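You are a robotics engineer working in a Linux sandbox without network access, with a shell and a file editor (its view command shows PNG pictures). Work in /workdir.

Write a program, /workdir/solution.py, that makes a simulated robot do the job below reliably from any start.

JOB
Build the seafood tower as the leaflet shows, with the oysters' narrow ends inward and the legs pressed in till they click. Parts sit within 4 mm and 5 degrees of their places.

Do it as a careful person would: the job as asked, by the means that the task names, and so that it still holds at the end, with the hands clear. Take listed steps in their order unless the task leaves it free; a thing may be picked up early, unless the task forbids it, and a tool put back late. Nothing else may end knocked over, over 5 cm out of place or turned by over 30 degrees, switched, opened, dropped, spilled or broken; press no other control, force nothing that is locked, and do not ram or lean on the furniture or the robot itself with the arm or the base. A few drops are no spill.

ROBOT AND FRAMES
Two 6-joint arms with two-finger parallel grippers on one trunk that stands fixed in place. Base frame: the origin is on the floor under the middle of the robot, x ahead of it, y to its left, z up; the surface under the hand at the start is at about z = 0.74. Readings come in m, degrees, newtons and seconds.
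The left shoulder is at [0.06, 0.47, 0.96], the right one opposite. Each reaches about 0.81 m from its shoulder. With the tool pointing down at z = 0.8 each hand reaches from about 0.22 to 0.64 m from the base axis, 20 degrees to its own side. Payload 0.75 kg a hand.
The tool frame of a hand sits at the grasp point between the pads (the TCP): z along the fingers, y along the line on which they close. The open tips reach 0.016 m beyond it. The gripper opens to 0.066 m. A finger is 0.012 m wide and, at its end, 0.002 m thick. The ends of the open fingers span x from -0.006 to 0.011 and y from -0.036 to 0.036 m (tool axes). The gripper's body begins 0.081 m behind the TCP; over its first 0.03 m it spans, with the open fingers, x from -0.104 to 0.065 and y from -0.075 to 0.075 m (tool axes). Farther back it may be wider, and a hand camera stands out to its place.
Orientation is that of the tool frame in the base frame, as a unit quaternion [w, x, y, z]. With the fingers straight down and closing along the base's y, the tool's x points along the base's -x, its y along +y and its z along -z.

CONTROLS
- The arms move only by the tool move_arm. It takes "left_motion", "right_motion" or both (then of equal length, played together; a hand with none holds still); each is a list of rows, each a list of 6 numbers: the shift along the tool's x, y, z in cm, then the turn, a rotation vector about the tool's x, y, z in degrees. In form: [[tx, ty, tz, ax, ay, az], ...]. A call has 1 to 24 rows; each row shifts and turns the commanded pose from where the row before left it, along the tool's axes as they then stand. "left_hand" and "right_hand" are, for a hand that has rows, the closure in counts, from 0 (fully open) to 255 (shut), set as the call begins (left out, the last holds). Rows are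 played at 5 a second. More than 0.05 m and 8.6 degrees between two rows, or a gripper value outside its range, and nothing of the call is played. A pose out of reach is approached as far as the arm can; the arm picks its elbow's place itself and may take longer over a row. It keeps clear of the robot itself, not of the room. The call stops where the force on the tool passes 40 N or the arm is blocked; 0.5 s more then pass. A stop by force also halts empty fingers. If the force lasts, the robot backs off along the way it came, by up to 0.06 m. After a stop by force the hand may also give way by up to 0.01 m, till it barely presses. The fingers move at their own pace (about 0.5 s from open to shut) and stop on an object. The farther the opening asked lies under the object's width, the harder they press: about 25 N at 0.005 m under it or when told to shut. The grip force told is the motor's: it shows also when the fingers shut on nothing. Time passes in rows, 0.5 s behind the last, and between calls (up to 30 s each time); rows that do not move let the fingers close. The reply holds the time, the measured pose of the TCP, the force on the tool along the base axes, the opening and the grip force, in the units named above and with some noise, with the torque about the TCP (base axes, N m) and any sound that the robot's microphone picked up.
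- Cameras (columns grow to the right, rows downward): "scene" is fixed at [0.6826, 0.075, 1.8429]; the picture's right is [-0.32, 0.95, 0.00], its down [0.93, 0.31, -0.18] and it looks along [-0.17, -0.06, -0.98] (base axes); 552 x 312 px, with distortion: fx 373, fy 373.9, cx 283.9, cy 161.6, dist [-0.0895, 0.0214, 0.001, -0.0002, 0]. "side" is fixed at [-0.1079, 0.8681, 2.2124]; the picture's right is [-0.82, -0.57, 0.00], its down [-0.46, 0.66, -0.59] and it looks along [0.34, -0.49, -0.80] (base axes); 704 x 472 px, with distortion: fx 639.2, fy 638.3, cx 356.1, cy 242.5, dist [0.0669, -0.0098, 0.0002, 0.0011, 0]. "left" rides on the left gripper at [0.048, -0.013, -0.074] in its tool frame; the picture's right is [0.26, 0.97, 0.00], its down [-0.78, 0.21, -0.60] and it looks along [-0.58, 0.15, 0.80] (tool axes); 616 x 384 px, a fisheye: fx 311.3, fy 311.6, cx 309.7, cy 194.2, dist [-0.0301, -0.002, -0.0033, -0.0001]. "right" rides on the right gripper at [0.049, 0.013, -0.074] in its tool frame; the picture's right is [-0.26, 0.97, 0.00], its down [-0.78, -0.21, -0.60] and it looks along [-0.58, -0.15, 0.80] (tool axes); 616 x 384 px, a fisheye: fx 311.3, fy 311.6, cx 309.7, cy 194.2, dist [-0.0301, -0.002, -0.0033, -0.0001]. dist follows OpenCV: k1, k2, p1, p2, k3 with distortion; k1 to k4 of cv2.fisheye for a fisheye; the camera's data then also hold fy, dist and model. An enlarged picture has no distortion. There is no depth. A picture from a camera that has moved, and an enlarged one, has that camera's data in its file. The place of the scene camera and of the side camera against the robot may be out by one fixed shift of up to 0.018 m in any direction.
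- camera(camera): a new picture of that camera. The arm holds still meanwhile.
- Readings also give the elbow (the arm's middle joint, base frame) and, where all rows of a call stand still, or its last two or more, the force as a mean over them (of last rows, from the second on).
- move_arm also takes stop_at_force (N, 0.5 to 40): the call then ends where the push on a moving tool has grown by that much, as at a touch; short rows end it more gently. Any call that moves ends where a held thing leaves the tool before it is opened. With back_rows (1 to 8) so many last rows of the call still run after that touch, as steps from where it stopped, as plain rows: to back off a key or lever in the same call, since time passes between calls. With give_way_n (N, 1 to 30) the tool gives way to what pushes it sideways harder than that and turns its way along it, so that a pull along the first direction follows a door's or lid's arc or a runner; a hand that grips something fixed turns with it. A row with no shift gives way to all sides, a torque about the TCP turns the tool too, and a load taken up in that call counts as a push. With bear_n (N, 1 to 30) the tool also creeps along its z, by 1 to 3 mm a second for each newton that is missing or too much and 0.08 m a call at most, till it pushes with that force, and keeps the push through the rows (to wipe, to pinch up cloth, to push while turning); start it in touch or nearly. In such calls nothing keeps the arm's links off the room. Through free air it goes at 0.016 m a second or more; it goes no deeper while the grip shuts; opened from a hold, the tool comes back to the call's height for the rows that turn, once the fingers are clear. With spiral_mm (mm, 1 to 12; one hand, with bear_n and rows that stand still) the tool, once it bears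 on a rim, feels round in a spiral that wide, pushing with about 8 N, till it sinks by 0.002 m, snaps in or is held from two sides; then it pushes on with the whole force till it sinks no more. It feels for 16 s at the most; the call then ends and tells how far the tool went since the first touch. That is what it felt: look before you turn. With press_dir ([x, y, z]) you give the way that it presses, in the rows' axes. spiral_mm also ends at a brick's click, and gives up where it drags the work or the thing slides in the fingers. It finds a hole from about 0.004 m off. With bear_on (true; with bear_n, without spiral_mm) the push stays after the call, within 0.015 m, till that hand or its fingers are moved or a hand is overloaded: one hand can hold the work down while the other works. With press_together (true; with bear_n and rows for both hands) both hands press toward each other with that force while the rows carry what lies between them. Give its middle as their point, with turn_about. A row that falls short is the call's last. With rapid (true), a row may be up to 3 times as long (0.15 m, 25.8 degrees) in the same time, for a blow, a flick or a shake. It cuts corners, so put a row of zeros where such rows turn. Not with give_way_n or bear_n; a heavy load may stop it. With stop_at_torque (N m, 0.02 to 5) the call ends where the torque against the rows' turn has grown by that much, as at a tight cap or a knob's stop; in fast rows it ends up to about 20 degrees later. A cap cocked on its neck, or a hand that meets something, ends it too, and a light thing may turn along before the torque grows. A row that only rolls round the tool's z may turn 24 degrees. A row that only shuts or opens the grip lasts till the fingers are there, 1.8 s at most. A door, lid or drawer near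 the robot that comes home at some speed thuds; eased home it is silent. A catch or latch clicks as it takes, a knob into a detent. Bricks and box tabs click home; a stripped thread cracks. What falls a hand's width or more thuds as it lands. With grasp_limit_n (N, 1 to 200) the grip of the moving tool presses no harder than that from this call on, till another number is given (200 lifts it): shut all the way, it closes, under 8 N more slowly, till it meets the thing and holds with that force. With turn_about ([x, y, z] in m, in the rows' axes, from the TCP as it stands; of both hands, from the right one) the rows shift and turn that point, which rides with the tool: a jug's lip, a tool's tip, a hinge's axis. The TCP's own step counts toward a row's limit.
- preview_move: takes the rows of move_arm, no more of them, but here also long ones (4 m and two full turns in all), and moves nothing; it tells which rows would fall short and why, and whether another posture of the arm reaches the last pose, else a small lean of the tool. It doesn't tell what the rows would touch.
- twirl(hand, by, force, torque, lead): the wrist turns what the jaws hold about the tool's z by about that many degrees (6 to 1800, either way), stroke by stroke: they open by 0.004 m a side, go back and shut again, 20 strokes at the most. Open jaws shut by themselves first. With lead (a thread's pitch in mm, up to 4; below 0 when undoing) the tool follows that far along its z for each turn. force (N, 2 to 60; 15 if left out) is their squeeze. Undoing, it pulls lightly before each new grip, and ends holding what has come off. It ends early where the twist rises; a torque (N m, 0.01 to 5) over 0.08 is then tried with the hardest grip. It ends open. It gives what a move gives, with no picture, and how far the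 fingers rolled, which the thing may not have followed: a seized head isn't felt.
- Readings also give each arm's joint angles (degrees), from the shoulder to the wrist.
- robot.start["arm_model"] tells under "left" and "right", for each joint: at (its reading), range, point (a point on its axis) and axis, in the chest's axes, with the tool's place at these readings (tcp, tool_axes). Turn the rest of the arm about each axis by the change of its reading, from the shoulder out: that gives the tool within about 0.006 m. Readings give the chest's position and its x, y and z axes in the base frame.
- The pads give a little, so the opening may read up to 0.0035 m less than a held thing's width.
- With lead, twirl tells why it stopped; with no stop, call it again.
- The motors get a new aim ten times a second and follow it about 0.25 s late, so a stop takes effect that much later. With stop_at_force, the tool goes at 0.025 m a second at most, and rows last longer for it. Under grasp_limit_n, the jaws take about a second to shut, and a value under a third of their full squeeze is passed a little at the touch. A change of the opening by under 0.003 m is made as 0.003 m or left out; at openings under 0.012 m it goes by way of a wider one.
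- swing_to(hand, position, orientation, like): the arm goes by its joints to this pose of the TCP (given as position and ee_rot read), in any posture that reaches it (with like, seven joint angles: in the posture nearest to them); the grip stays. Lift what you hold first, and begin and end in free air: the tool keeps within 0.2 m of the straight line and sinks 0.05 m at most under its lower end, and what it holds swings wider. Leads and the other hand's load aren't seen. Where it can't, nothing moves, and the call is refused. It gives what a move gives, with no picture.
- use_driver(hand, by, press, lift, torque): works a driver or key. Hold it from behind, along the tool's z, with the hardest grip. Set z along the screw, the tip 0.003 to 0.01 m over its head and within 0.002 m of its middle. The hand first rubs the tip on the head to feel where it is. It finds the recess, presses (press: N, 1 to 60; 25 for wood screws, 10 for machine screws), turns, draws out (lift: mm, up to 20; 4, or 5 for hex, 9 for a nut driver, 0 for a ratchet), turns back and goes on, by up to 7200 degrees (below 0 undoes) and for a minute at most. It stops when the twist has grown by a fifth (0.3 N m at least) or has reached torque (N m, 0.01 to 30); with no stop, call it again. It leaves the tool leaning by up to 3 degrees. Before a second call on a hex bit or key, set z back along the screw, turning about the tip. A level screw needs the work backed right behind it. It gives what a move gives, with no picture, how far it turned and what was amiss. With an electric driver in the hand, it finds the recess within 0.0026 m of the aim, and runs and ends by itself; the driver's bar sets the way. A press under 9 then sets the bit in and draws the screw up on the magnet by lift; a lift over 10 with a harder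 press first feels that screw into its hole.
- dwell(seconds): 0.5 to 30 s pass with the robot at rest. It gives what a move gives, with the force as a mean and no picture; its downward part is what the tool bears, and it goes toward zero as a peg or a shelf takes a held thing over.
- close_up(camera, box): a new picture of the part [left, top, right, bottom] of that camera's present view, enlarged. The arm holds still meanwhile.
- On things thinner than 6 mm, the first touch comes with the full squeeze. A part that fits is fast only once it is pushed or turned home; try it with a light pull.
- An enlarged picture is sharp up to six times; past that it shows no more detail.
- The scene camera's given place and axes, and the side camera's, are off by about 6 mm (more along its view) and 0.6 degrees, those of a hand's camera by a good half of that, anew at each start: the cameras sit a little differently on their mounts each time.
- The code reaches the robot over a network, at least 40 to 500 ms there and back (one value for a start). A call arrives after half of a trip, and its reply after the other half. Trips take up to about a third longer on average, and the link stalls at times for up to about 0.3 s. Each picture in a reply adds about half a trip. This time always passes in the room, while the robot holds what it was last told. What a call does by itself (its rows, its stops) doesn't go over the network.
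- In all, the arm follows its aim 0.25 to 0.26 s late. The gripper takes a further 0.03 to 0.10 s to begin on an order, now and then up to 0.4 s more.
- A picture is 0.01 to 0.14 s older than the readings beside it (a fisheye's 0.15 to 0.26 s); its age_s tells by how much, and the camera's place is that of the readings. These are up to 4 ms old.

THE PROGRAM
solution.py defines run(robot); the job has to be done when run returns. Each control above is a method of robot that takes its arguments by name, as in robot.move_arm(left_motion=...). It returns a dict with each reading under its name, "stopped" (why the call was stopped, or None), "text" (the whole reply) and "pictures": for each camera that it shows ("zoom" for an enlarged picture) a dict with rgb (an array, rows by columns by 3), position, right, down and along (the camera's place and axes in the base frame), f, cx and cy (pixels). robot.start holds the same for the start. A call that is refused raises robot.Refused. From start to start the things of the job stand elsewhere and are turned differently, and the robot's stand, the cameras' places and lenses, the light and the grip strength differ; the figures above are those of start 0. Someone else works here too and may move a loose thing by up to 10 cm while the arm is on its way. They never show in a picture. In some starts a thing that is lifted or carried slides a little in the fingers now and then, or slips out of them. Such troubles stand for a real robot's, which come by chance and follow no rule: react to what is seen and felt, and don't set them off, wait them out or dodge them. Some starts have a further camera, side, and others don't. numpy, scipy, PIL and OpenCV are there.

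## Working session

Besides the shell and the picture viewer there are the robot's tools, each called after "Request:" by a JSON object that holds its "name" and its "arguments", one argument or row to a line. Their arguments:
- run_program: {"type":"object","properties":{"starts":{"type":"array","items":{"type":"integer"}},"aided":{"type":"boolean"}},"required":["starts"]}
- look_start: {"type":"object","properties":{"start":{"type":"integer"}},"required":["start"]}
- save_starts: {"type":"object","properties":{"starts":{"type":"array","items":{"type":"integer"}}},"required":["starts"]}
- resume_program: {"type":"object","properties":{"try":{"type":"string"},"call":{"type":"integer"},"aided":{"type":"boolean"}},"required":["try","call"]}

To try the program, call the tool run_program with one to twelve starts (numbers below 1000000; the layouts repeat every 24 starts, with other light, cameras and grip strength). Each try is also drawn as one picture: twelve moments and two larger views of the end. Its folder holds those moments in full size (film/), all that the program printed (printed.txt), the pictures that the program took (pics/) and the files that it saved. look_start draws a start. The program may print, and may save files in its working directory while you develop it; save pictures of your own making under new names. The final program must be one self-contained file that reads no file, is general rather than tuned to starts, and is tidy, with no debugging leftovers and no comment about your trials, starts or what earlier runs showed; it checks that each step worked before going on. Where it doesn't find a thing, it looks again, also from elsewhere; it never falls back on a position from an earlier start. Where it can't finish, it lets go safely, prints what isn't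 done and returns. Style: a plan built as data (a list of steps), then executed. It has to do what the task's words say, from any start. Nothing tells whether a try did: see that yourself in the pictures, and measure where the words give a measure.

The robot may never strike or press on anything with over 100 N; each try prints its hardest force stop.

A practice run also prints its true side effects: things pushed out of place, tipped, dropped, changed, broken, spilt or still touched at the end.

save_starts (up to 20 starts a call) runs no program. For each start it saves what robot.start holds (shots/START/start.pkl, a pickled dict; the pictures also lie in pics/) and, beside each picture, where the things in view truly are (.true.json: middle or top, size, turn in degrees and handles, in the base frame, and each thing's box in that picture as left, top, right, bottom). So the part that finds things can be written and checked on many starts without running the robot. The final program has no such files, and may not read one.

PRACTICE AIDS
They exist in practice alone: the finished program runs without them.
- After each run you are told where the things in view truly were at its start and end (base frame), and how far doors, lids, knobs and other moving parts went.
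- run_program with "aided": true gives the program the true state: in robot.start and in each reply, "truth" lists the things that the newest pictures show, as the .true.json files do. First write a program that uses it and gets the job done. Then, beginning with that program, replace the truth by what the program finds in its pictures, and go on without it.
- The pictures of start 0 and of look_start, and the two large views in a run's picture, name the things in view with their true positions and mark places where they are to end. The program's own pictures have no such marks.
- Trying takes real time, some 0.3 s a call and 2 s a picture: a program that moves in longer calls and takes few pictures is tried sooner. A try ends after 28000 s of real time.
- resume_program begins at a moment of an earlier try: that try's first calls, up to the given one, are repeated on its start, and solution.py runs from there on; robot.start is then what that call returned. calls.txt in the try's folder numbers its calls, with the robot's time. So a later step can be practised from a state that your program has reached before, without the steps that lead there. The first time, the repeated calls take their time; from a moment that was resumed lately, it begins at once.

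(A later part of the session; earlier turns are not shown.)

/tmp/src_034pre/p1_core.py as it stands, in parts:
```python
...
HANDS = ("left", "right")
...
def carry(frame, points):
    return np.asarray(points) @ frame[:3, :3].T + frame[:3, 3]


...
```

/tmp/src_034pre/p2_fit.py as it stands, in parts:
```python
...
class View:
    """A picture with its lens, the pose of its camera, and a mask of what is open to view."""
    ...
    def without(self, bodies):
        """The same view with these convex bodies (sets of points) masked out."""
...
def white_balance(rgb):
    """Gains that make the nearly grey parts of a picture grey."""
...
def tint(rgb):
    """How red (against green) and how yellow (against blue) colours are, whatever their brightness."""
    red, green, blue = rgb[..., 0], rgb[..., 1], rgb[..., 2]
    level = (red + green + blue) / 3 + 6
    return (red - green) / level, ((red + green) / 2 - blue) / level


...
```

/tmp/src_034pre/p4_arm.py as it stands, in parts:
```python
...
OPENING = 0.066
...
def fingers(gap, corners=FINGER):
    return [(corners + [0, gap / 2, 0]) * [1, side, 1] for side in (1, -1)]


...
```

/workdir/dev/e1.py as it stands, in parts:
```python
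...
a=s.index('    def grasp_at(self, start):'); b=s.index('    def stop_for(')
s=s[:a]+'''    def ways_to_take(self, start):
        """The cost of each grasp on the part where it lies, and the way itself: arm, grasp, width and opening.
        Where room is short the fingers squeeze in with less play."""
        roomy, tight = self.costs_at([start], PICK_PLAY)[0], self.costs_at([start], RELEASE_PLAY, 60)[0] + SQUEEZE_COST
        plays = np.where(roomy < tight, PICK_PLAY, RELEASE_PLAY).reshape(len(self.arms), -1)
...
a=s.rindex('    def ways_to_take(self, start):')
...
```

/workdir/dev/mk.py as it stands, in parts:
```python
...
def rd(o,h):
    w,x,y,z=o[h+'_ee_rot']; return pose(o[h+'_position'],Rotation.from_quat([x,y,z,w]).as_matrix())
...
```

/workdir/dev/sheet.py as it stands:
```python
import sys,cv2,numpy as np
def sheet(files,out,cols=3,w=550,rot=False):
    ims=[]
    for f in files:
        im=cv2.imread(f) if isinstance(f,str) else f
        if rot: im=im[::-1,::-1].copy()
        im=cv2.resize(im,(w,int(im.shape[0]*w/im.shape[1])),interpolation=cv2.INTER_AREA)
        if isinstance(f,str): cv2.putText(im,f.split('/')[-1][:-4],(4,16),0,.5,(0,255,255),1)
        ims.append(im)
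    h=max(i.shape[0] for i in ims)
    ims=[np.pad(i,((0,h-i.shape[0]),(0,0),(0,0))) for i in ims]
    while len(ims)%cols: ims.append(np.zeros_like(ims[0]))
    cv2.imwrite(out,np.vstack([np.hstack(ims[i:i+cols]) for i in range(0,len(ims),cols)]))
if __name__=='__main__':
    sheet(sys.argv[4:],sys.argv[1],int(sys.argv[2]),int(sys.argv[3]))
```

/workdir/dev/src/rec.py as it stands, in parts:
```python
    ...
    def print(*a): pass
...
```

Request:
{"name": "run_program", "arguments": {
  "starts": [94,95,96,97,98,99,100,101,102,103,104,105],
  "aided": true
}}

```text
start 94: the program ran to its end; ended at 2269 s after 1075 calls; force stops 0; side effects: none; picture: runs/034_start94/film.png
truly, at the start (base frame, m): large ice platter middle [0.532, -0.101, 0.76], turned -94.0 degrees; oyster middle [0.391, 0.298, 0.755], turned 5.0 degrees; oyster middle [0.391, 0.215, 0.755], turned -7.0 degrees; oyster middle [0.378, 0.133, 0.755], turned -8.0 degrees; oyster middle [0.483, 0.298, 0.755], turned -4.0 degrees; oyster middle [0.483, 0.215, 0.755], turned 8.0 degrees; oyster middle [0.483, 0.132, 0.755], turned -3.0 degrees; lemon half middle [0.385, -0.322, 0.755], turned -90.0 degrees; lemon half middle [0.385, -0.388, 0.755], turned -90.0 degrees; lemon half middle [0.385, -0.454, 0.755], turned -90.0 degrees; sauce pot middle [0.385, -0.52, 0.761], turned -90.0 degrees; small ice dish middle [0.555, -0.39, 0.777], turned -90.0 degrees; prawn middle [0.563, 0.3, 0.752], turned 6.0 degrees; mussel middle [0.629, 0.298, 0.753], turned -6.0 degrees; prawn middle [0.563, 0.217, 0.752], turned -5.0 degrees; mussel middle [0.629, 0.215, 0.753], turned 4.0 degrees
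truly, at the end (base frame, m): large ice platter middle [0.531, -0.102, 0.76], turned -94.0 degrees; oyster middle [0.455, -0.05, 0.771], turned 147.0 degrees; oyster middle [0.525, -0.196, 0.771], turned -94.0 degrees; oyster middle [0.61, -0.155, 0.771], turned -34.0 degrees; oyster middle [0.54, -0.008, 0.771], turned 89.0 degrees; oyster middle [0.446, -0.145, 0.771], turned -156.0 degrees; oyster middle [0.616, -0.06, 0.771], turned 24.0 degrees; lemon half middle [0.595, -0.009, 0.771], turned -94.0 degrees; lemon half middle [0.58, -0.202, 0.771], turned -94.0 degrees; lemon half middle [0.42, -0.094, 0.771], turned -20.0 degrees; sauce pot middle [0.531, -0.101, 0.777], turned -80.0 degrees; small ice dish middle [0.524, -0.111, 0.904], turned 145.0 degrees; prawn middle [0.584, -0.106, 0.892], turned -6.0 degrees; mussel middle [0.553, -0.146, 0.892], turned -66.0 degrees; prawn middle [0.508, -0.055, 0.892], turned 114.0 degrees; mussel middle [0.56, -0.059, 0.892], turned 56.0 degrees
29 troubles 1074 EVAL sa1 1.0mm 0deg z0 t0 | oy6 3.0mm 3deg z0 t0 | le3 1.4mm 0deg z0 t0 | sm1 1.1mm 1deg z0 t0 | pr2 1.8mm 1deg z2 t0 | mu2 3.0mm 1deg z2 t0

start 95: the program ran to its end; ended at 2235 s after 941 calls; force stops 0; side effects: none; picture: runs/034_start95/film.png
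truly, at the start (base frame, m): large ice platter middle [0.509, -0.053, 0.76], turned -91.0 degrees; oyster middle [0.426, 0.357, 0.755], turned 4.0 degrees; oyster middle [0.425, 0.274, 0.755], turned -8.0 degrees; oyster middle [0.412, 0.17, 0.755], turned 123.0 degrees; oyster middle [0.518, 0.356, 0.755], turned -5.0 degrees; oyster middle [0.517, 0.273, 0.755], turned 7.0 degrees; oyster middle [0.516, 0.19, 0.755], turned -4.0 degrees; lemon half middle [0.426, -0.27, 0.755], turned -91.0 degrees; lemon half middle [0.425, -0.336, 0.755], turned -91.0 degrees; lemon half middle [0.424, -0.402, 0.755], turned -91.0 degrees; sauce pot middle [0.423, -0.468, 0.761], turned -91.0 degrees; small ice dish middle [0.594, -0.341, 0.777], turned -91.0 degrees; prawn middle [0.598, 0.357, 0.752], turned 5.0 degrees; mussel middle [0.751, 0.265, 0.749], turned -86.0 degrees; prawn middle [0.597, 0.274, 0.752], turned -6.0 degrees; mussel middle [0.67, 0.37, 0.753], turned -7.0 degrees
truly, at the end (base frame, m): large ice platter middle [0.509, -0.053, 0.76], turned -91.0 degrees; oyster middle [0.427, -0.004, 0.771], turned 150.0 degrees; oyster middle [0.428, -0.098, 0.771], turned -153.0 degrees; oyster middle [0.507, -0.147, 0.771], turned -91.0 degrees; oyster middle [0.512, 0.04, 0.771], turned 90.0 degrees; oyster middle [0.592, -0.006, 0.771], turned 28.0 degrees; oyster middle [0.59, -0.101, 0.771], turned -30.0 degrees; lemon half middle [0.565, 0.044, 0.771], turned 175.0 degrees; lemon half middle [0.564, -0.151, 0.771], turned -91.0 degrees; lemon half middle [0.398, -0.053, 0.771], turned -2.0 degrees; sauce pot middle [0.509, -0.053, 0.777], turned -92.0 degrees; small ice dish middle [0.521, -0.054, 0.904], turned -91.0 degrees; prawn middle [0.587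, 0.408, 0.752], turned 1.0 degrees; mussel middle [0.751, 0.265, 0.749], turned -86.0 degrees; prawn middle [0.581, 0.327, 0.752], turned -9.0 degrees; mussel middle [0.661, 0.416, 0.753], turned -11.0 degrees
stopping: gave up on: lay prawn at 0 degrees on the small dish
not done: 8 lay prawn at 0 degrees on the small dish
22 troubles 940 EVAL sa1 0.0mm 0deg z0 t0 | oy6 2.4mm 2deg z0 t0 | le3 2.2mm 0deg z0 t0 | sm1 1.7mm 0deg z0 t0 | pr2 428.7mm 128deg z137 t0 | mu2 443.8mm 145deg z141 t0

start 96: the program ran to its end; ended at 2415 s after 1126 calls; force stops 0; side effects: none; picture: runs/034_start96/film.png
truly, at the start (base frame, m): large ice platter middle [0.528, -0.055, 0.76], turned -93.0 degrees; oyster middle [0.367, 0.366, 0.755], turned 63.0 degrees; oyster middle [0.376, 0.269, 0.755], turned -8.0 degrees; oyster middle [0.374, 0.186, 0.755], turned 2.0 degrees; oyster middle [0.47, 0.349, 0.755], turned -5.0 degrees; oyster middle [0.468, 0.266, 0.755], turned 7.0 degrees; oyster middle [0.466, 0.183, 0.755], turned -4.0 degrees; lemon half middle [0.4, -0.275, 0.755], turned -97.0 degrees; lemon half middle [0.392, -0.341, 0.755], turned -97.0 degrees; lemon half middle [0.384, -0.406, 0.755], turned -97.0 degrees; sauce pot middle [0.376, -0.472, 0.761], turned -97.0 degrees; small ice dish middle [0.56, -0.364, 0.777], turned -97.0 degrees; prawn middle [0.549, 0.35, 0.752], turned 5.0 degrees; mussel middle [0.616, 0.281, 0.753], turned -128.0 degrees; prawn middle [0.548, 0.266, 0.752], turned -6.0 degrees; mussel middle [0.745, 0.262, 0.749], turned -114.0 degrees
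truly, at the end (base frame, m): large ice platter middle [0.528, -0.055, 0.76], turned -93.0 degrees; oyster middle [0.45, -0.003, 0.771], turned 147.0 degrees; oyster middle [0.444, -0.099, 0.771], turned -153.0 degrees; oyster middle [0.524, -0.15, 0.771], turned -93.0 degrees; oyster middle [0.533, 0.042, 0.771], turned 87.0 degrees; oyster middle [0.614, -0.012, 0.771], turned 28.0 degrees; oyster middle [0.607, -0.107, 0.771], turned -32.0 degrees; lemon half middle [0.588, 0.04, 0.771], turned -176.0 degrees; lemon half middle [0.58, -0.154, 0.771], turned -100.0 degrees; lemon half middle [0.416, -0.048, 0.771], turned -11.0 degrees; sauce pot middle [0.528, -0.056, 0.777], turned -100.0 degrees; small ice dish middle [0.539, -0.056, 0.904], turned -93.0 degrees; prawn middle [0.501, -0.011, 0.892], turned 116.0 degrees; mussel middle [0.476, -0.053, 0.892], turned 177.0 degrees; prawn middle [0.499, -0.1, 0.892], turned -123.0 degrees; mussel middle [0.55, -0.099, 0.892], turned -65.0 degrees
10 troubles 1125 EVAL sa1 1.0mm 0deg z0 t0 | oy6 2.1mm 1deg z0 t0 | le3 1.5mm 0deg z0 t0 | sm1 0.7mm 0deg z0 t0 | pr2 3.0mm 1deg z2 t0 | mu2 2.5mm 2deg z2 t0

start 97: the program ran to its end; ended at 1595 s after 792 calls; force stops 0; side effects: none; picture: runs/034_start97/film.png
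truly, at the start (base frame, m): large ice platter middle [0.386, -0.152, 0.76], turned -89.0 degrees; oyster middle [0.291, 0.248, 0.755], turned 5.0 degrees; oyster middle [0.291, 0.165, 0.755], turned -7.0 degrees; oyster middle [0.296, 0.07, 0.755], turned 104.0 degrees; oyster middle [0.383, 0.248, 0.755], turned -4.0 degrees; oyster middle [0.383, 0.165, 0.755], turned 8.0 degrees; oyster middle [0.383, 0.082, 0.755], turned -3.0 degrees; lemon half middle [0.3, -0.376, 0.755], turned -92.0 degrees; lemon half middle [0.298, -0.442, 0.755], turned -92.0 degrees; lemon half middle [0.295, -0.508, 0.755], turned -92.0 degrees; sauce pot middle [0.292, -0.574, 0.761], turned -92.0 degrees; small ice dish middle [0.467, -0.45, 0.777], turned -92.0 degrees; prawn middle [0.463, 0.25, 0.752], turned 6.0 degrees; mussel middle [0.539, 0.232, 0.753], turned 30.0 degrees; prawn middle [0.463, 0.167, 0.752], turned -5.0 degrees; mussel middle [0.645, 0.101, 0.749], turned 43.0 degrees
truly, at the end (base frame, m): large ice platter middle [0.386, -0.152, 0.76], turned -89.0 degrees; oyster middle [0.303, -0.106, 0.771], turned 150.0 degrees; oyster middle [0.305, -0.201, 0.771], turned -150.0 degrees; oyster middle [0.388, -0.247, 0.771], turned -91.0 degrees; oyster middle [0.383, -0.058, 0.771], turned 90.0 degrees; oyster middle [0.469, -0.102, 0.771], turned 31.0 degrees; oyster middle [0.469, -0.2, 0.771], turned -29.0 degrees; lemon half middle [0.439, -0.055, 0.771], turned -166.0 degrees; lemon half middle [0.442, -0.249, 0.771], turned -91.0 degrees; lemon half middle [0.274, -0.152, 0.771], turned -166.0 degrees; sauce pot middle [0.385, -0.151, 0.777], turned -91.0 degrees; small ice dish middle [0.398, -0.152, 0.904], turned -89.0 degrees; prawn middle [0.436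, 0.319, 0.752], turned 7.0 degrees; mussel middle [0.513, 0.302, 0.753], turned 30.0 degrees; prawn middle [0.438, 0.237, 0.752], turned -3.0 degrees; mussel middle [0.645, 0.101, 0.749], turned 43.0 degrees
stopping: gave up on: lay prawn at 0 degrees on the small dish
not done: 8 lay prawn at 0 degrees on the small dish
20 troubles 791 EVAL sa1 1.4mm 0deg z0 t0 | oy6 1.9mm 2deg z0 t0 | le3 2.0mm 0deg z0 t0 | sm1 1.5mm 0deg z0 t0 | pr2 433.3mm 124deg z137 t0 | mu2 421.8mm 31deg z141 t0

start 98: the program ran to its end; ended at 1798 s after 826 calls; force stops 0; side effects: none; picture: runs/034_start98/film.png
truly, at the start (base frame, m): large ice platter middle [0.429, -0.046, 0.76], turned -87.0 degrees; oyster middle [0.329, 0.347, 0.755], turned 4.0 degrees; oyster middle [0.328, 0.264, 0.755], turned -8.0 degrees; oyster middle [0.327, 0.181, 0.755], turned 2.0 degrees; oyster middle [0.421, 0.346, 0.755], turned -5.0 degrees; oyster middle [0.42, 0.263, 0.755], turned 7.0 degrees; oyster middle [0.419, 0.18, 0.755], turned -4.0 degrees; lemon half middle [0.326, -0.275, 0.755], turned -88.0 degrees; lemon half middle [0.328, -0.341, 0.755], turned -88.0 degrees; lemon half middle [0.331, -0.407, 0.755], turned -88.0 degrees; sauce pot middle [0.333, -0.473, 0.761], turned -88.0 degrees; small ice dish middle [0.498, -0.337, 0.777], turned -88.0 degrees; prawn middle [0.494, 0.366, 0.752], turned -98.0 degrees; mussel middle [0.724, 0.292, 0.749], turned 24.0 degrees; prawn middle [0.5, 0.264, 0.752], turned -6.0 degrees; mussel middle [0.566, 0.261, 0.753], turned 3.0 degrees
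truly, at the end (base frame, m): large ice platter middle [0.428, -0.047, 0.76], turned -87.0 degrees; oyster middle [0.342, -0.002, 0.771], turned 153.0 degrees; oyster middle [0.35, -0.099, 0.771], turned -148.0 degrees; oyster middle [0.433, -0.142, 0.771], turned -89.0 degrees; oyster middle [0.426, 0.049, 0.771], turned 98.0 degrees; oyster middle [0.512, 0.006, 0.771], turned 36.0 degrees; oyster middle [0.512, -0.089, 0.771], turned -26.0 degrees; lemon half middle [0.479, 0.053, 0.771], turned -115.0 degrees; lemon half middle [0.487, -0.141, 0.771], turned -85.0 degrees; lemon half middle [0.316, -0.051, 0.771], turned -175.0 degrees; sauce pot middle [0.427, -0.049, 0.777], turned -86.0 degrees; small ice dish middle [0.498, -0.337, 0.777], turned -88.0 degrees; prawn middle [0.494, 0.366, 0.752], turned -98.0 degrees; mussel middle [0.724, 0.292, 0.749], turned 24.0 degrees; prawn middle [0.5, 0.264, 0.752], turned -6.0 degrees; mussel middle [0.566, 0.261, 0.753], turned 3.0 degrees
stopping: gave up on: plug leg at 240 degrees on the platter
not done: 11 plug leg at 240 degrees on the platter
12 troubles 825 EVAL sa1 2.2mm 0deg z0 t0 | oy6 4.5mm 5deg z0 t0 | le3 2.0mm 0deg z0 t0 | sm1 296.4mm 1deg z127 t0 | pr2 660.0mm 140deg z10 t0 | mu2 621.8mm 59deg z14 t0

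start 99: the program ran to its end; ended at 3983 s after 1266 calls; force stops 0; side effects: none; picture: runs/034_start99/film.png
truly, at the start (base frame, m): large ice platter middle [0.38, -0.054, 0.76], turned -86.0 degrees; oyster middle [0.284, 0.354, 0.755], turned 5.0 degrees; oyster middle [0.284, 0.271, 0.755], turned -7.0 degrees; oyster middle [0.284, 0.188, 0.755], turned 3.0 degrees; oyster middle [0.376, 0.354, 0.755], turned -4.0 degrees; oyster middle [0.376, 0.271, 0.755], turned 8.0 degrees; oyster middle [0.376, 0.188, 0.755], turned -3.0 degrees; lemon half middle [0.285, -0.272, 0.755], turned -90.0 degrees; lemon half middle [0.285, -0.338, 0.755], turned -90.0 degrees; lemon half middle [0.285, -0.404, 0.755], turned -90.0 degrees; sauce pot middle [0.285, -0.47, 0.761], turned -90.0 degrees; small ice dish middle [0.455, -0.34, 0.777], turned -90.0 degrees; prawn middle [0.456, 0.357, 0.752], turned 6.0 degrees; mussel middle [0.639, 0.202, 0.749], turned -18.0 degrees; prawn middle [0.456, 0.273, 0.752], turned -5.0 degrees; mussel middle [0.522, 0.272, 0.753], turned 4.0 degrees
truly, at the end (base frame, m): large ice platter middle [0.38, -0.055, 0.76], turned -85.0 degrees; oyster middle [0.294, -0.016, 0.771], turned 154.0 degrees; oyster middle [0.303, -0.109, 0.771], turned -145.0 degrees; oyster middle [0.389, -0.147, 0.771], turned -85.0 degrees; oyster middle [0.371, 0.038, 0.771], turned 94.0 degrees; oyster middle [0.456, -0.001, 0.771], turned 35.0 degrees; oyster middle [0.466, -0.097, 0.771], turned -24.0 degrees; lemon half middle [0.426, 0.047, 0.771], turned 19.0 degrees; lemon half middle [0.443, -0.147, 0.771], turned -85.0 degrees; lemon half middle [0.269, -0.064, 0.771], turned -21.0 degrees; sauce pot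 middle [0.38, -0.054, 0.777], turned -85.0 degrees; small ice dish middle [0.391, -0.054, 0.904], turned -85.0 degrees; prawn middle [0.349, -0.013, 0.892], turned 125.0 degrees; mussel middle [0.668, 0.147, 0.753], turned 174.0 degrees; prawn middle [0.358, -0.105, 0.892], turned -115.0 degrees; mussel middle [0.408, -0.096, 0.892], turned -55.0 degrees
stopping: gave up on: lay mussel at 180 degrees on the small dish
not done: 2 lay mussel at 180 degrees on the small dish
20 troubles 1265 EVAL sa1 1.0mm 0deg z0 t0 | oy6 2.7mm 1deg z0 t0 | le3 1.4mm 0deg z0 t0 | sm1 0.5mm 0deg z0 t0 | pr2 1.9mm 0deg z2 t0 | mu2 308.1mm 109deg z147 t59

start 100: the program ran to its end; ended at 1441 s after 716 calls; force stops 0; side effects: none; picture: runs/034_start100/film.png
truly, at the start (base frame, m): large ice platter middle [0.434, -0.056, 0.76], turned -90.0 degrees; oyster middle [0.325, 0.36, 0.755], turned 4.0 degrees; oyster middle [0.323, 0.277, 0.755], turned -8.0 degrees; oyster middle [0.321, 0.194, 0.755], turned 2.0 degrees; oyster middle [0.417, 0.358, 0.755], turned -5.0 degrees; oyster middle [0.415, 0.275, 0.755], turned 7.0 degrees; oyster middle [0.413, 0.192, 0.755], turned -4.0 degrees; lemon half middle [0.335, -0.272, 0.755], turned -90.0 degrees; lemon half middle [0.335, -0.338, 0.755], turned -90.0 degrees; lemon half middle [0.324, -0.403, 0.755], turned 1.0 degrees; sauce pot middle [0.335, -0.47, 0.761], turned -90.0 degrees; small ice dish middle [0.505, -0.34, 0.777], turned -90.0 degrees; prawn middle [0.497, 0.358, 0.752], turned 5.0 degrees; mussel middle [0.563, 0.354, 0.753], turned -7.0 degrees; prawn middle [0.495, 0.275, 0.752], turned -6.0 degrees; mussel middle [0.689, 0.188, 0.749], turned -177.0 degrees
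truly, at the end (base frame, m): large ice platter middle [0.433, -0.056, 0.76], turned -90.0 degrees; oyster middle [0.353, -0.007, 0.771], turned 150.0 degrees; oyster middle [0.351, -0.103, 0.771], turned -150.0 degrees; oyster middle [0.433, -0.151, 0.771], turned -90.0 degrees; oyster middle [0.435, 0.039, 0.771], turned 90.0 degrees; oyster middle [0.516, -0.008, 0.771], turned 29.0 degrees; oyster middle [0.516, -0.105, 0.771], turned -29.0 degrees; lemon half middle [0.488, 0.041, 0.771], turned -165.0 degrees; lemon half middle [0.49, -0.152, 0.771], turned -90.0 degrees; lemon half middle [0.321, -0.055, 0.771], turned 91.0 degrees; sauce pot middle [0.435, -0.054, 0.777], turned -91.0 degrees; small ice dish middle [0.428, -0.065, 0.904], turned 150.0 degrees; prawn middle [0.486, -0.055, 0.892], turned -2.0 degrees; mussel middle [0.563, 0.354, 0.753], turned -7.0 degrees; prawn middle [0.407, -0.008, 0.892], turned 123.0 degrees; mussel middle [0.76, 0.174, 0.749], turned -179.0 degrees
stopping: gave up on: lay mussel at 300 degrees on the small dish
not done: 4 lay mussel at 300 degrees on the small dish
21 troubles 715 EVAL sa1 2.8mm 0deg z0 t0 | oy6 2.7mm 1deg z0 t0 | le3 1.4mm 0deg z0 t0 | sm1 0.3mm 0deg z0 t0 | pr2 3.1mm 3deg z2 t0 | mu2 380.3mm 121deg z141 t0

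start 101: the program ran to its end; ended at 1904 s after 764 calls; force stops 0; side effects: none; picture: runs/034_start101/film.png
truly, at the start (base frame, m): large ice platter middle [0.428, -0.054, 0.76], turned -86.0 degrees; oyster middle [0.327, 0.359, 0.755], turned 157.0 degrees; oyster middle [0.339, 0.261, 0.755], turned -8.0 degrees; oyster middle [0.338, 0.178, 0.755], turned 2.0 degrees; oyster middle [0.432, 0.343, 0.755], turned -5.0 degrees; oyster middle [0.431, 0.26, 0.755], turned 7.0 degrees; oyster middle [0.43, 0.177, 0.755], turned -4.0 degrees; lemon half middle [0.33, -0.275, 0.755], turned -92.0 degrees; lemon half middle [0.328, -0.341, 0.755], turned -92.0 degrees; lemon half middle [0.326, -0.407, 0.755], turned -92.0 degrees; sauce pot middle [0.323, -0.473, 0.761], turned -92.0 degrees; small ice dish middle [0.497, -0.349, 0.777], turned -92.0 degrees; prawn middle [0.511, 0.344, 0.752], turned 5.0 degrees; mussel middle [0.703, 0.262, 0.749], turned -55.0 degrees; prawn middle [0.511, 0.261, 0.752], turned -6.0 degrees; mussel middle [0.728, 0.35, 0.749], turned 168.0 degrees
truly, at the end (base frame, m): large ice platter middle [0.428, -0.054, 0.76], turned -86.0 degrees; oyster middle [0.343, -0.014, 0.771], turned 154.0 degrees; oyster middle [0.349, -0.108, 0.771], turned -145.0 degrees; oyster middle [0.434, -0.149, 0.771], turned -85.0 degrees; oyster middle [0.42, 0.04, 0.771], turned 91.0 degrees; oyster middle [0.505, -0.002, 0.771], turned 33.0 degrees; oyster middle [0.514, -0.097, 0.771], turned -25.0 degrees; lemon half middle [0.476, 0.045, 0.771], turned 106.0 degrees; lemon half middle [0.49, -0.147, 0.771], turned -88.0 degrees; lemon half middle [0.316, -0.061, 0.771], turned -178.0 degrees; sauce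 pot middle [0.428, -0.054, 0.777], turned -88.0 degrees; small ice dish middle [0.439, -0.054, 0.904], turned -86.0 degrees; prawn middle [0.397, -0.01, 0.892], turned 122.0 degrees; mussel middle [0.703, 0.262, 0.749], turned -55.0 degrees; prawn middle [0.405, -0.101, 0.892], turned -113.0 degrees; mussel middle [0.728, 0.35, 0.749], turned 168.0 degrees
stopping: gave up on: lay mussel at 300 degrees on the small dish
not done: 4 lay mussel at 300 degrees on the small dish
20 troubles 763 EVAL sa1 0.0mm 0deg z0 t0 | oy6 2.1mm 3deg z0 t0 | le3 2.0mm 0deg z0 t0 | sm1 0.9mm 0deg z0 t0 | pr2 2.7mm 3deg z2 t2 | mu2 453.4mm 119deg z141 t0

start 102: the program ran to its end; ended at 1925 s after 905 calls; force stops 0; side effects: none; picture: runs/034_start102/film.png
truly, at the start (base frame, m): large ice platter middle [0.43, -0.061, 0.76], turned -90.0 degrees; oyster middle [0.308, 0.354, 0.755], turned 28.0 degrees; oyster middle [0.329, 0.259, 0.755], turned -6.0 degrees; oyster middle [0.33, 0.176, 0.755], turned 4.0 degrees; oyster middle [0.42, 0.343, 0.755], turned -3.0 degrees; oyster middle [0.421, 0.26, 0.755], turned 9.0 degrees; oyster middle [0.422, 0.177, 0.755], turned -2.0 degrees; lemon half middle [0.335, -0.272, 0.755], turned -90.0 degrees; lemon half middle [0.335, -0.338, 0.755], turned -90.0 degrees; lemon half middle [0.335, -0.404, 0.755], turned -90.0 degrees; sauce pot middle [0.335, -0.47, 0.761], turned -90.0 degrees; small ice dish middle [0.505, -0.34, 0.777], turned -90.0 degrees; prawn middle [0.5, 0.346, 0.752], turned 7.0 degrees; mussel middle [0.576, 0.326, 0.753], turned -156.0 degrees; prawn middle [0.501, 0.262, 0.752], turned -4.0 degrees; mussel middle [0.567, 0.261, 0.753], turned 5.0 degrees
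truly, at the end (base frame, m): large ice platter middle [0.429, -0.061, 0.76], turned -90.0 degrees; oyster middle [0.346, -0.014, 0.771], turned 148.0 degrees; oyster middle [0.348, -0.108, 0.771], turned -150.0 degrees; oyster middle [0.43, -0.157, 0.771], turned -91.0 degrees; oyster middle [0.429, 0.032, 0.771], turned 90.0 degrees; oyster middle [0.512, -0.016, 0.771], turned 29.0 degrees; oyster middle [0.511, -0.111, 0.771], turned -31.0 degrees; lemon half middle [0.487, 0.034, 0.771], turned 106.0 degrees; lemon half middle [0.484, -0.159, 0.771], turned -90.0 degrees; lemon half middle [0.316, -0.061, 0.771], turned -1.0 degrees; sauce pot middle [0.429, -0.061, 0.777], turned -91.0 degrees; small ice dish middle [0.441, -0.062, 0.904], turned -91.0 degrees; prawn middle [0.403, -0.017, 0.892], turned 119.0 degrees; mussel middle [0.455, -0.106, 0.892], turned -60.0 degrees; prawn middle [0.406, -0.106, 0.892], turned -120.0 degrees; mussel middle [0.454, -0.018, 0.892], turned 60.0 degrees
5 troubles 904 EVAL sa1 0.0mm 0deg z0 t0 | oy6 2.6mm 2deg z0 t0 | le3 2.8mm 0deg z0 t0 | sm1 1.7mm 1deg z0 t0 | pr2 2.7mm 1deg z2 t0 | mu2 2.8mm 1deg z2 t0

start 103: the program ran to its end; ended at 1109 s after 515 calls; force stops 0; side effects: none; picture: runs/034_start103/film.png
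truly, at the start (base frame, m): large ice platter middle [0.435, -0.043, 0.76], turned -87.0 degrees; oyster middle [0.279, 0.352, 0.755], turned 7.0 degrees; oyster middle [0.282, 0.269, 0.755], turned -5.0 degrees; oyster middle [0.273, 0.188, 0.755], turned -77.0 degrees; oyster middle [0.371, 0.355, 0.755], turned -2.0 degrees; oyster middle [0.374, 0.272, 0.755], turned 10.0 degrees; oyster middle [0.377, 0.189, 0.755], turned -1.0 degrees; lemon half middle [0.301, -0.272, 0.755], turned -92.0 degrees; lemon half middle [0.329, -0.337, 0.755], turned 95.0 degrees; lemon half middle [0.296, -0.404, 0.755], turned -92.0 degrees; sauce pot middle [0.294, -0.47, 0.761], turned -92.0 degrees; small ice dish middle [0.468, -0.347, 0.777], turned -92.0 degrees; prawn middle [0.451, 0.36, 0.752], turned 8.0 degrees; mussel middle [0.664, 0.335, 0.749], turned -21.0 degrees; prawn middle [0.454, 0.277, 0.752], turned -3.0 degrees; mussel middle [0.52, 0.277, 0.753], turned 6.0 degrees
truly, at the end (base frame, m): large ice platter middle [0.435, -0.044, 0.76], turned -87.0 degrees; oyster middle [0.352, -0.003, 0.771], turned 152.0 degrees; oyster middle [0.355, -0.097, 0.771], turned -147.0 degrees; oyster middle [0.44, -0.138, 0.771], turned -87.0 degrees; oyster middle [0.431, 0.049, 0.771], turned 93.0 degrees; oyster middle [0.514, 0.006, 0.771], turned 32.0 degrees; oyster middle [0.52, -0.086, 0.771], turned -27.0 degrees; lemon half middle [0.485, 0.055, 0.771], turned -167.0 degrees; lemon half middle [0.496, -0.138, 0.771], turned 97.0 degrees; lemon half middle [0.324, -0.049, 0.771], turned -15.0 degrees; sauce pot middle [0.434, -0.044, 0.777], turned -90.0 degrees; small ice dish middle [0.43, -0.054, 0.904], turned 153.0 degrees; prawn middle [0.451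, 0.36, 0.752], turned 8.0 degrees; mussel middle [0.664, 0.335, 0.749], turned -21.0 degrees; prawn middle [0.454, 0.277, 0.752], turned -3.0 degrees; mussel middle [0.52, 0.277, 0.753], turned 6.0 degrees
stopping: gave up on: lay prawn at 0 degrees on the small dish
not done: 8 lay prawn at 0 degrees on the small dish
18 troubles 514 EVAL sa1 1.0mm 0deg z0 t0 | oy6 2.7mm 1deg z0 t0 | le3 1.2mm 0deg z0 t0 | sm1 0.7mm 0deg z0 t0 | pr2 363.8mm 126deg z137 t0 | mu2 392.6mm 84deg z141 t0

start 104: the program ran to its end; ended at 77 s after 32 calls; force stops 0; side effects: none; picture: runs/034_start104/film.png
truly, at the start (base frame, m): large ice platter middle [0.393, -0.053, 0.76], turned -91.0 degrees; oyster middle [0.282, 0.349, 0.755], turned 7.0 degrees; oyster middle [0.285, 0.266, 0.755], turned -5.0 degrees; oyster middle [0.289, 0.183, 0.755], turned 5.0 degrees; oyster middle [0.374, 0.352, 0.755], turned -2.0 degrees; oyster middle [0.377, 0.269, 0.755], turned 10.0 degrees; oyster middle [0.38, 0.186, 0.755], turned -1.0 degrees; lemon half middle [0.285, -0.272, 0.755], turned -90.0 degrees; lemon half middle [0.285, -0.338, 0.755], turned -90.0 degrees; lemon half middle [0.285, -0.404, 0.755], turned -90.0 degrees; sauce pot middle [0.285, -0.47, 0.761], turned -90.0 degrees; small ice dish middle [0.455, -0.34, 0.777], turned -90.0 degrees; prawn middle [0.453, 0.358, 0.752], turned 8.0 degrees; mussel middle [0.653, 0.249, 0.749], turned -141.0 degrees; prawn middle [0.457, 0.274, 0.752], turned -3.0 degrees; mussel middle [0.614, 0.385, 0.749], turned -109.0 degrees
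truly, at the end (base frame, m): large ice platter middle [0.393, -0.053, 0.76], turned -91.0 degrees; oyster middle [0.282, 0.349, 0.755], turned 7.0 degrees; oyster middle [0.285, 0.266, 0.755], turned -5.0 degrees; oyster middle [0.289, 0.183, 0.755], turned 5.0 degrees; oyster middle [0.374, 0.352, 0.755], turned -2.0 degrees; oyster middle [0.377, 0.269, 0.755], turned 10.0 degrees; oyster middle [0.38, 0.186, 0.755], turned -1.0 degrees; lemon half middle [0.285, -0.272, 0.755], turned -90.0 degrees; lemon half middle [0.285, -0.338, 0.755], turned -90.0 degrees; lemon half middle [0.285, -0.404, 0.755], turned -90.0 degrees; sauce pot middle [0.285, -0.47, 0.761], turned -90.0 degrees; small ice dish middle [0.455, -0.34, 0.777], turned -90.0 degrees; prawn middle [0.453, 0.358, 0.752], turned 8.0 degrees; mussel middle [0.653, 0.249, 0.749], turned -141.0 degrees; prawn middle [0.457, 0.274, 0.752], turned -3.0 degrees; mussel middle [0.614, 0.385, 0.749], turned -109.0 degrees
stopping: the left hand's camera does not show the platter well
not done: 25 lay sauce pot at 0 degrees on the platter
0 troubles 31 EVAL sa1 430.8mm 0deg z16 t0 | oy6 327.0mm 94deg z16 t0 | le3 300.6mm 0deg z16 t0 | sm1 291.6mm 1deg z127 t0 | pr2 653.7mm 123deg z10 t0 | mu2 695.9mm 169deg z14 t0

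start 105: the program ran to its end; ended at 1414 s after 649 calls; force stops 0; side effects: none; picture: runs/034_start105/film.png
truly, at the start (base frame, m): large ice platter middle [0.398, -0.05, 0.76], turned -90.0 degrees; oyster middle [0.276, 0.323, 0.755], turned 17.0 degrees; oyster middle [0.293, 0.242, 0.755], turned 5.0 degrees; oyster middle [0.311, 0.16, 0.755], turned 15.0 degrees; oyster middle [0.366, 0.342, 0.755], turned 8.0 degrees; oyster middle [0.383, 0.261, 0.755], turned 20.0 degrees; oyster middle [0.401, 0.18, 0.755], turned 9.0 degrees; lemon half middle [0.295, -0.274, 0.755], turned -94.0 degrees; lemon half middle [0.291, -0.34, 0.755], turned -94.0 degrees; lemon half middle [0.287, -0.405, 0.755], turned -94.0 degrees; sauce pot middle [0.282, -0.471, 0.761], turned -94.0 degrees; small ice dish middle [0.46, -0.353, 0.777], turned -94.0 degrees; prawn middle [0.443, 0.361, 0.753], turned 18.0 degrees; mussel middle [0.509, 0.372, 0.753], turned 6.0 degrees; prawn middle [0.461, 0.279, 0.753], turned 7.0 degrees; mussel middle [0.614, 0.318, 0.749], turned -23.0 degrees
truly, at the end (base frame, m): large ice platter middle [0.397, -0.05, 0.76], turned -89.0 degrees; oyster middle [0.397, 0.047, 0.771], turned 92.0 degrees; oyster middle [0.481, -0.001, 0.771], turned 29.0 degrees; oyster middle [0.398, -0.149, 0.771], turned -85.0 degrees; oyster middle [0.316, -0.005, 0.771], turned 151.0 degrees; oyster middle [0.314, -0.1, 0.771], turned -147.0 degrees; oyster middle [0.482, -0.098, 0.771], turned -28.0 degrees; lemon half middle [0.453, 0.049, 0.771], turned 72.0 degrees; lemon half middle [0.453, -0.147, 0.771], turned -92.0 degrees; lemon half middle [0.286, -0.052, 0.771], turned -17.0 degrees; sauce pot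 middle [0.399, -0.051, 0.777], turned -88.0 degrees; small ice dish middle [0.401, -0.046, 0.827], turned -71.0 degrees; prawn middle [0.314, -0.152, 0.773], turned -49.0 degrees; mussel middle [0.509, 0.373, 0.754], turned 6.0 degrees; prawn middle [0.425, -0.149, 0.789], turned -127.0 degrees; mussel middle [0.614, 0.318, 0.749], turned -23.0 degrees
stopping: gave up on: lay prawn at 120 degrees on the small dish
not done: 6 lay prawn at 120 degrees on the small dish
19 troubles 648 EVAL sa1 2.2mm 0deg z0 t0 | oy6 4.1mm 4deg z0 t0 | le3 2.0mm 0deg z0 t0 | sm1 6.0mm 18deg z77 t0 | pr2 84.8mm 52deg z48 t175 | mu2 387.8mm 102deg z64 t0
```

```bash
cd /workdir/runs; for s in 95 97 98 100 101 103 105; do echo "== $s"; grep "TROUBLE\|DROP" 034_start$s/notes.txt | sed 's/TROUBLE //' | cut -c1-70 | awk '{c=$1; $1=""; if($0!=p){printf "%s%s |", c, $0}; p=$0}' | cut -c1-700; echo; done; cat 034_start104/notes.txt | cut -c1-150 | grep -v calibration | tail -22
```

```text
== 95
516 the leg did not go into its socket |581 the dish did not come down over the pins |613 DROP prawn 26.59 [573.04 170.41 910.81] |613 injected drop |628 the prawn has slipped out of the fingers |747 the left arm stopped in row 4 (left hand): the held thing left the |763 the prawn has slipped out of the fingers |836 the fingers did not get round the prawn |847 the prawn has slipped out of the fingers |

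== 97
450 DROP prawn 34.26 [448.07 72.74 944.23] |450 injected drop |465 the prawn has slipped out of the fingers |

== 98
131 the oyster was not where it had been |415 the leg did not go into its socket |582 the leg does not stand in its socket |685 no leg is to be found |

== 100
502 the dish did not come down over the pins |560 DROP prawn 22.11 [473.66 138.83 914.93] |560 injected drop |693 DROP mussel 46.59 [667.62 128.46 940.15] |693 injected drop |700 there is no way to move the mussel |

== 101
444 the leg did not go into its socket |559 DROP prawn 57.11 [486.05 178.49 963.42] |559 injected drop |573 the left arm stopped in row 8 (left hand): the held thing left the |708 DROP mussel 26.41 [612.59 142.18 933.38] |708 injected drop |748 there is no way to move the mussel |

== 103
148 the right arm would meet the robot's body |495 DROP prawn 59.44 [406.09 179.31 962.32] |495 injected drop |506 there is no way to move the prawn |

== 105
276 the lemon half was not where it had been |497 DROP prawn 30.01 [453.26 159.76 945.13] |497 injected drop |640 the prawn was not where it had been |640 there is no way to move the prawn |

3   fit platter 0.91 299 [ 18.13 -14.15  -2.12] [-1.61 -3.76  0.56]
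5   fit platter 0.90 290 [-1.56  7.76  1.47] [ 0.53 -0.28  0.  ]
7   fit platter 0.90 291 [3.51 0.5  2.31] [ 0.17 -0.63 -0.13]
9   fit platter 0.97 291 [ 2.   -1.79  0.17] [ 0.62 -0.18  0.05]
11   fit platter 0.96 298 [ 1.6  -1.9   0.01] [ 0.26 -0.06  0.07]
11 fingers right [-2.41 -2.84  1.17] 0.74
31 EVAL sa1 430.8mm 0deg z16 t0 | oy6 327.0mm 94deg z16 t0 | le3 300.6mm 0deg z16 t0 | sm1 291.6mm 1deg z127 t0 | pr2 653.7mm 123deg z10 t0 | mu2 695.
31 END real 107.90 cpu 3.38
```

```bash
cd /workdir/runs; sed -n '/^11 fingers/,$p' 034_start104/notes.txt | cut -c1-150 | head -5; grep -c . 034_start104/notes.txt; ls 034_start104/pics/*.png | tr '\n' ' '; cd ../dev; python - <<'P'
import cv2,glob,numpy as np
fs=sorted(glob.glob('/workdir/runs/034_start104/pics/*_left.png'))[:6]+sorted(glob.glob('/workdir/runs/034_start104/pics/*_right.png'))[:3]
ims=[cv2.resize(cv2.imread(f),None,fx=.75,fy=.75,interpolation=cv2.INTER_AREA) for f in fs]
cv2.imwrite('/workdir/viz/a.png',np.vstack([np.hstack(ims[i:i+3]) for i in (0,3,6)]))
P
```

```text
11 fingers right [-2.41 -2.84  1.17] 0.74
11 calibration right [-1.07 -0.09 -0.07  3.65  1.2  -1.32] [4.28 9.44 3.08] [-0.2  -0.13 -0.01] [0.52 0.76 0.68 0.84 0.9 ]
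31 EVAL sa1 430.8mm 0deg z16 t0 | oy6 327.0mm 94deg z16 t0 | le3 300.6mm 0deg z16 t0 | sm1 291.6mm 1deg z127 t0 | pr2 653.7mm 123deg z10 t0 | mu2 695.
31 END real 107.90 cpu 3.38
14
034_start104/pics/000_left.png 034_start104/pics/000_right.png 034_start104/pics/000_scene.png 034_start104/pics/000_side.png 034_start104/pics/004_right.png 034_start104/pics/006_right.png 034_start104/pics/009_right.png 034_start104/pics/012_right.png 034_start104/pics/014_right.png 034_start104/pics/018_left.png 034_start104/pics/021_left.png 034_start104/pics/023_left.png 034_start104/pics/026_left.png 034_start104/pics/028_left.png 034_start104/pics/031_left.png 034_start104/pics/035_left.png 034_start104/pics/037_left.png 034_start104/pics/041_scene.png 
```

View /workdir/viz/a.png

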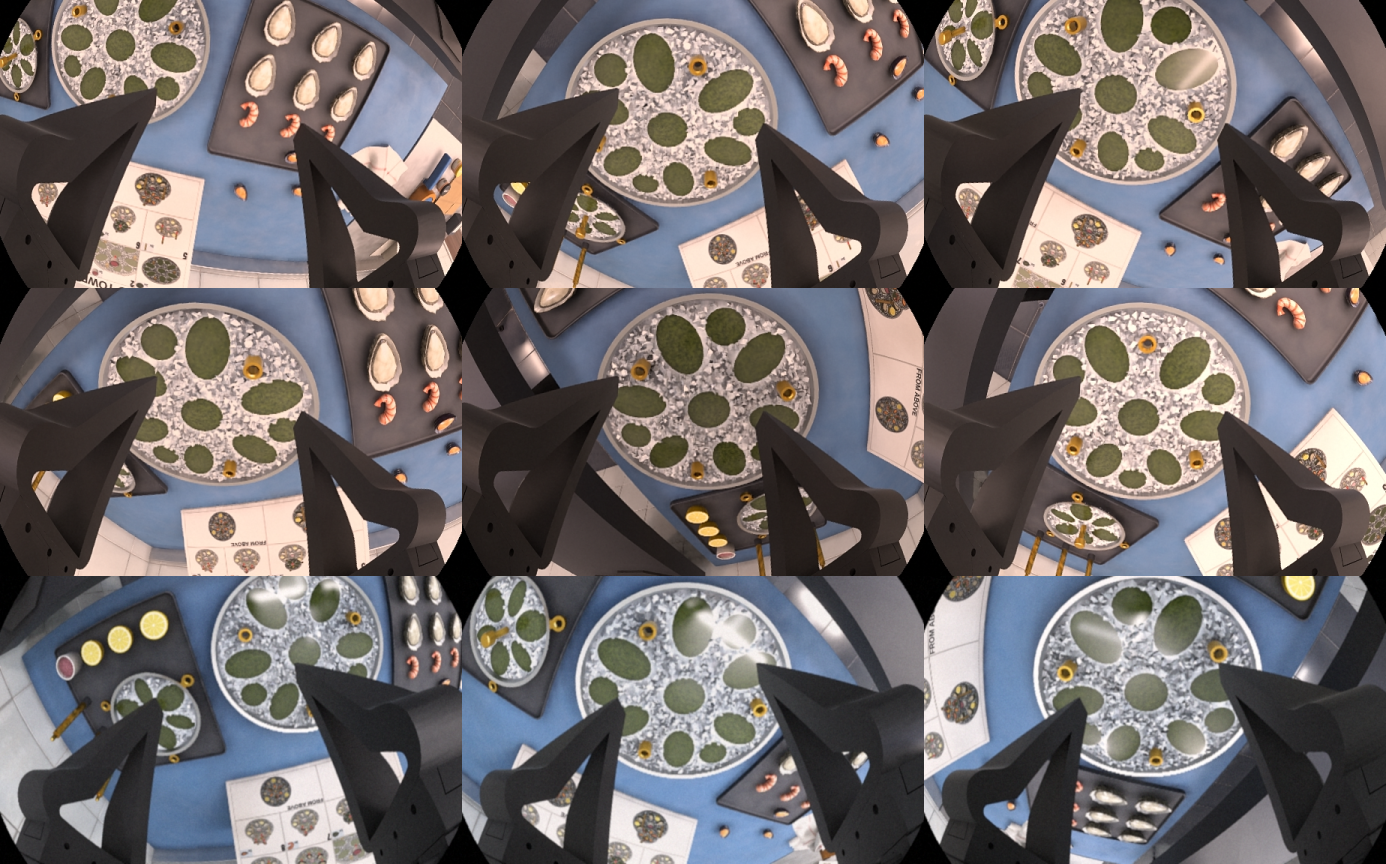

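```bash
cd /workdir/dev; cat > t_w.py <<'P'
from mk import *
import json
rows=[];seen=set()
def refine(rgb,gain):
    pixels = rgb[::2, ::2].reshape(-1, 3).astype(float); pixels = pixels[(pixels.min(1) > 60) & (pixels.max(1) < 245)]
    for width in (0.25, 0.2, 0.15, 0.1):
        red, yellow = tint(pixels * gain); grey = pixels[(np.abs(red) < 0.6 * width) & (np.abs(yellow) < width)]
        if len(grey) > 100: gain = np.median(grey.mean(1, keepdims=True) / grey, axis=0)
    return gain
for d in sorted(glob.glob('/workdir/runs/*_start*'))[::-1]:
    s=int(d.split('start')[-1])
    if s in seen or not glob.glob(d+'/log.pkl'): continue
    L=pickle.load(open(d+'/log.pkl','rb'))
    if L[0][0]!='start' or any(n=='resume' for n,k,o in L) or not glob.glob(d+'/pics/000_left.png'): continue
    seen.add(s); st=L[0][2]
    for h in HANDS:
        rgb=cv2.imread(f'{d}/pics/000_{h}.png')[:,:,::-1]; v=View(dict(st['pictures'][h],rgb=rgb),np.ones(3))
        m=v.without([carry(rd(st,h),f) for f in fingers(OPENING)]).clear<.5; px=rgb[m].astype(float); px=px[(px.min(1)>12)]
        px=px[px.mean(1)<np.percentile(px.mean(1),70)]
        g0=px.mean()/px.mean(0); rows.append((s,h,white_balance(rgb),g0,refine(rgb,g0)))
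A=np.array([r[2:] for r in rows]); t=lambda g:np.stack(tint(200/g),-1)
print(len(rows)); print('cast range',t(A[:,2]).min(0),t(A[:,2]).max(0))
d=t(A[:,1])-t(A[:,2]); print('finger-refined mean',d.mean(0),'sd',d.std(0),'max',np.abs(d).max(0))
for r in rows:
    if np.abs(t(r[2])-t(r[4])).max()>.015 or np.abs(t(r[3])-t(r[4])-d.mean(0)).max()>.05: print(r[0],r[1],'old',t(r[2]),'finger',t(r[3]),'new',t(r[4]))
P
OMP_NUM_THREADS=1 python t_w.py
```

```text
134
cast range [-0.16 -0.17] [0.15 0.11]
finger-refined mean [-0.01 -0.02] sd [0.02 0.03] max [0.05 0.1 ]
98 left old [ 0.03 -0.  ] finger [0.05 0.04] new [ 0.03 -0.  ]
104 left old [-0.08 -0.22] finger [0.18 0.14] new [0.15 0.11]
101 right old [-0.16 -0.17] finger [-0.21 -0.27] new [-0.16 -0.17]
69 right old [-0.08 -0.1 ] finger [-0.12 -0.18] new [-0.08 -0.1 ]
26 right old [-0.02 -0.03] finger [-0.05 -0.09] new [-0.02 -0.03]
20 left old [0.   0.04] finger [0.02 0.08] new [0.   0.04]
```

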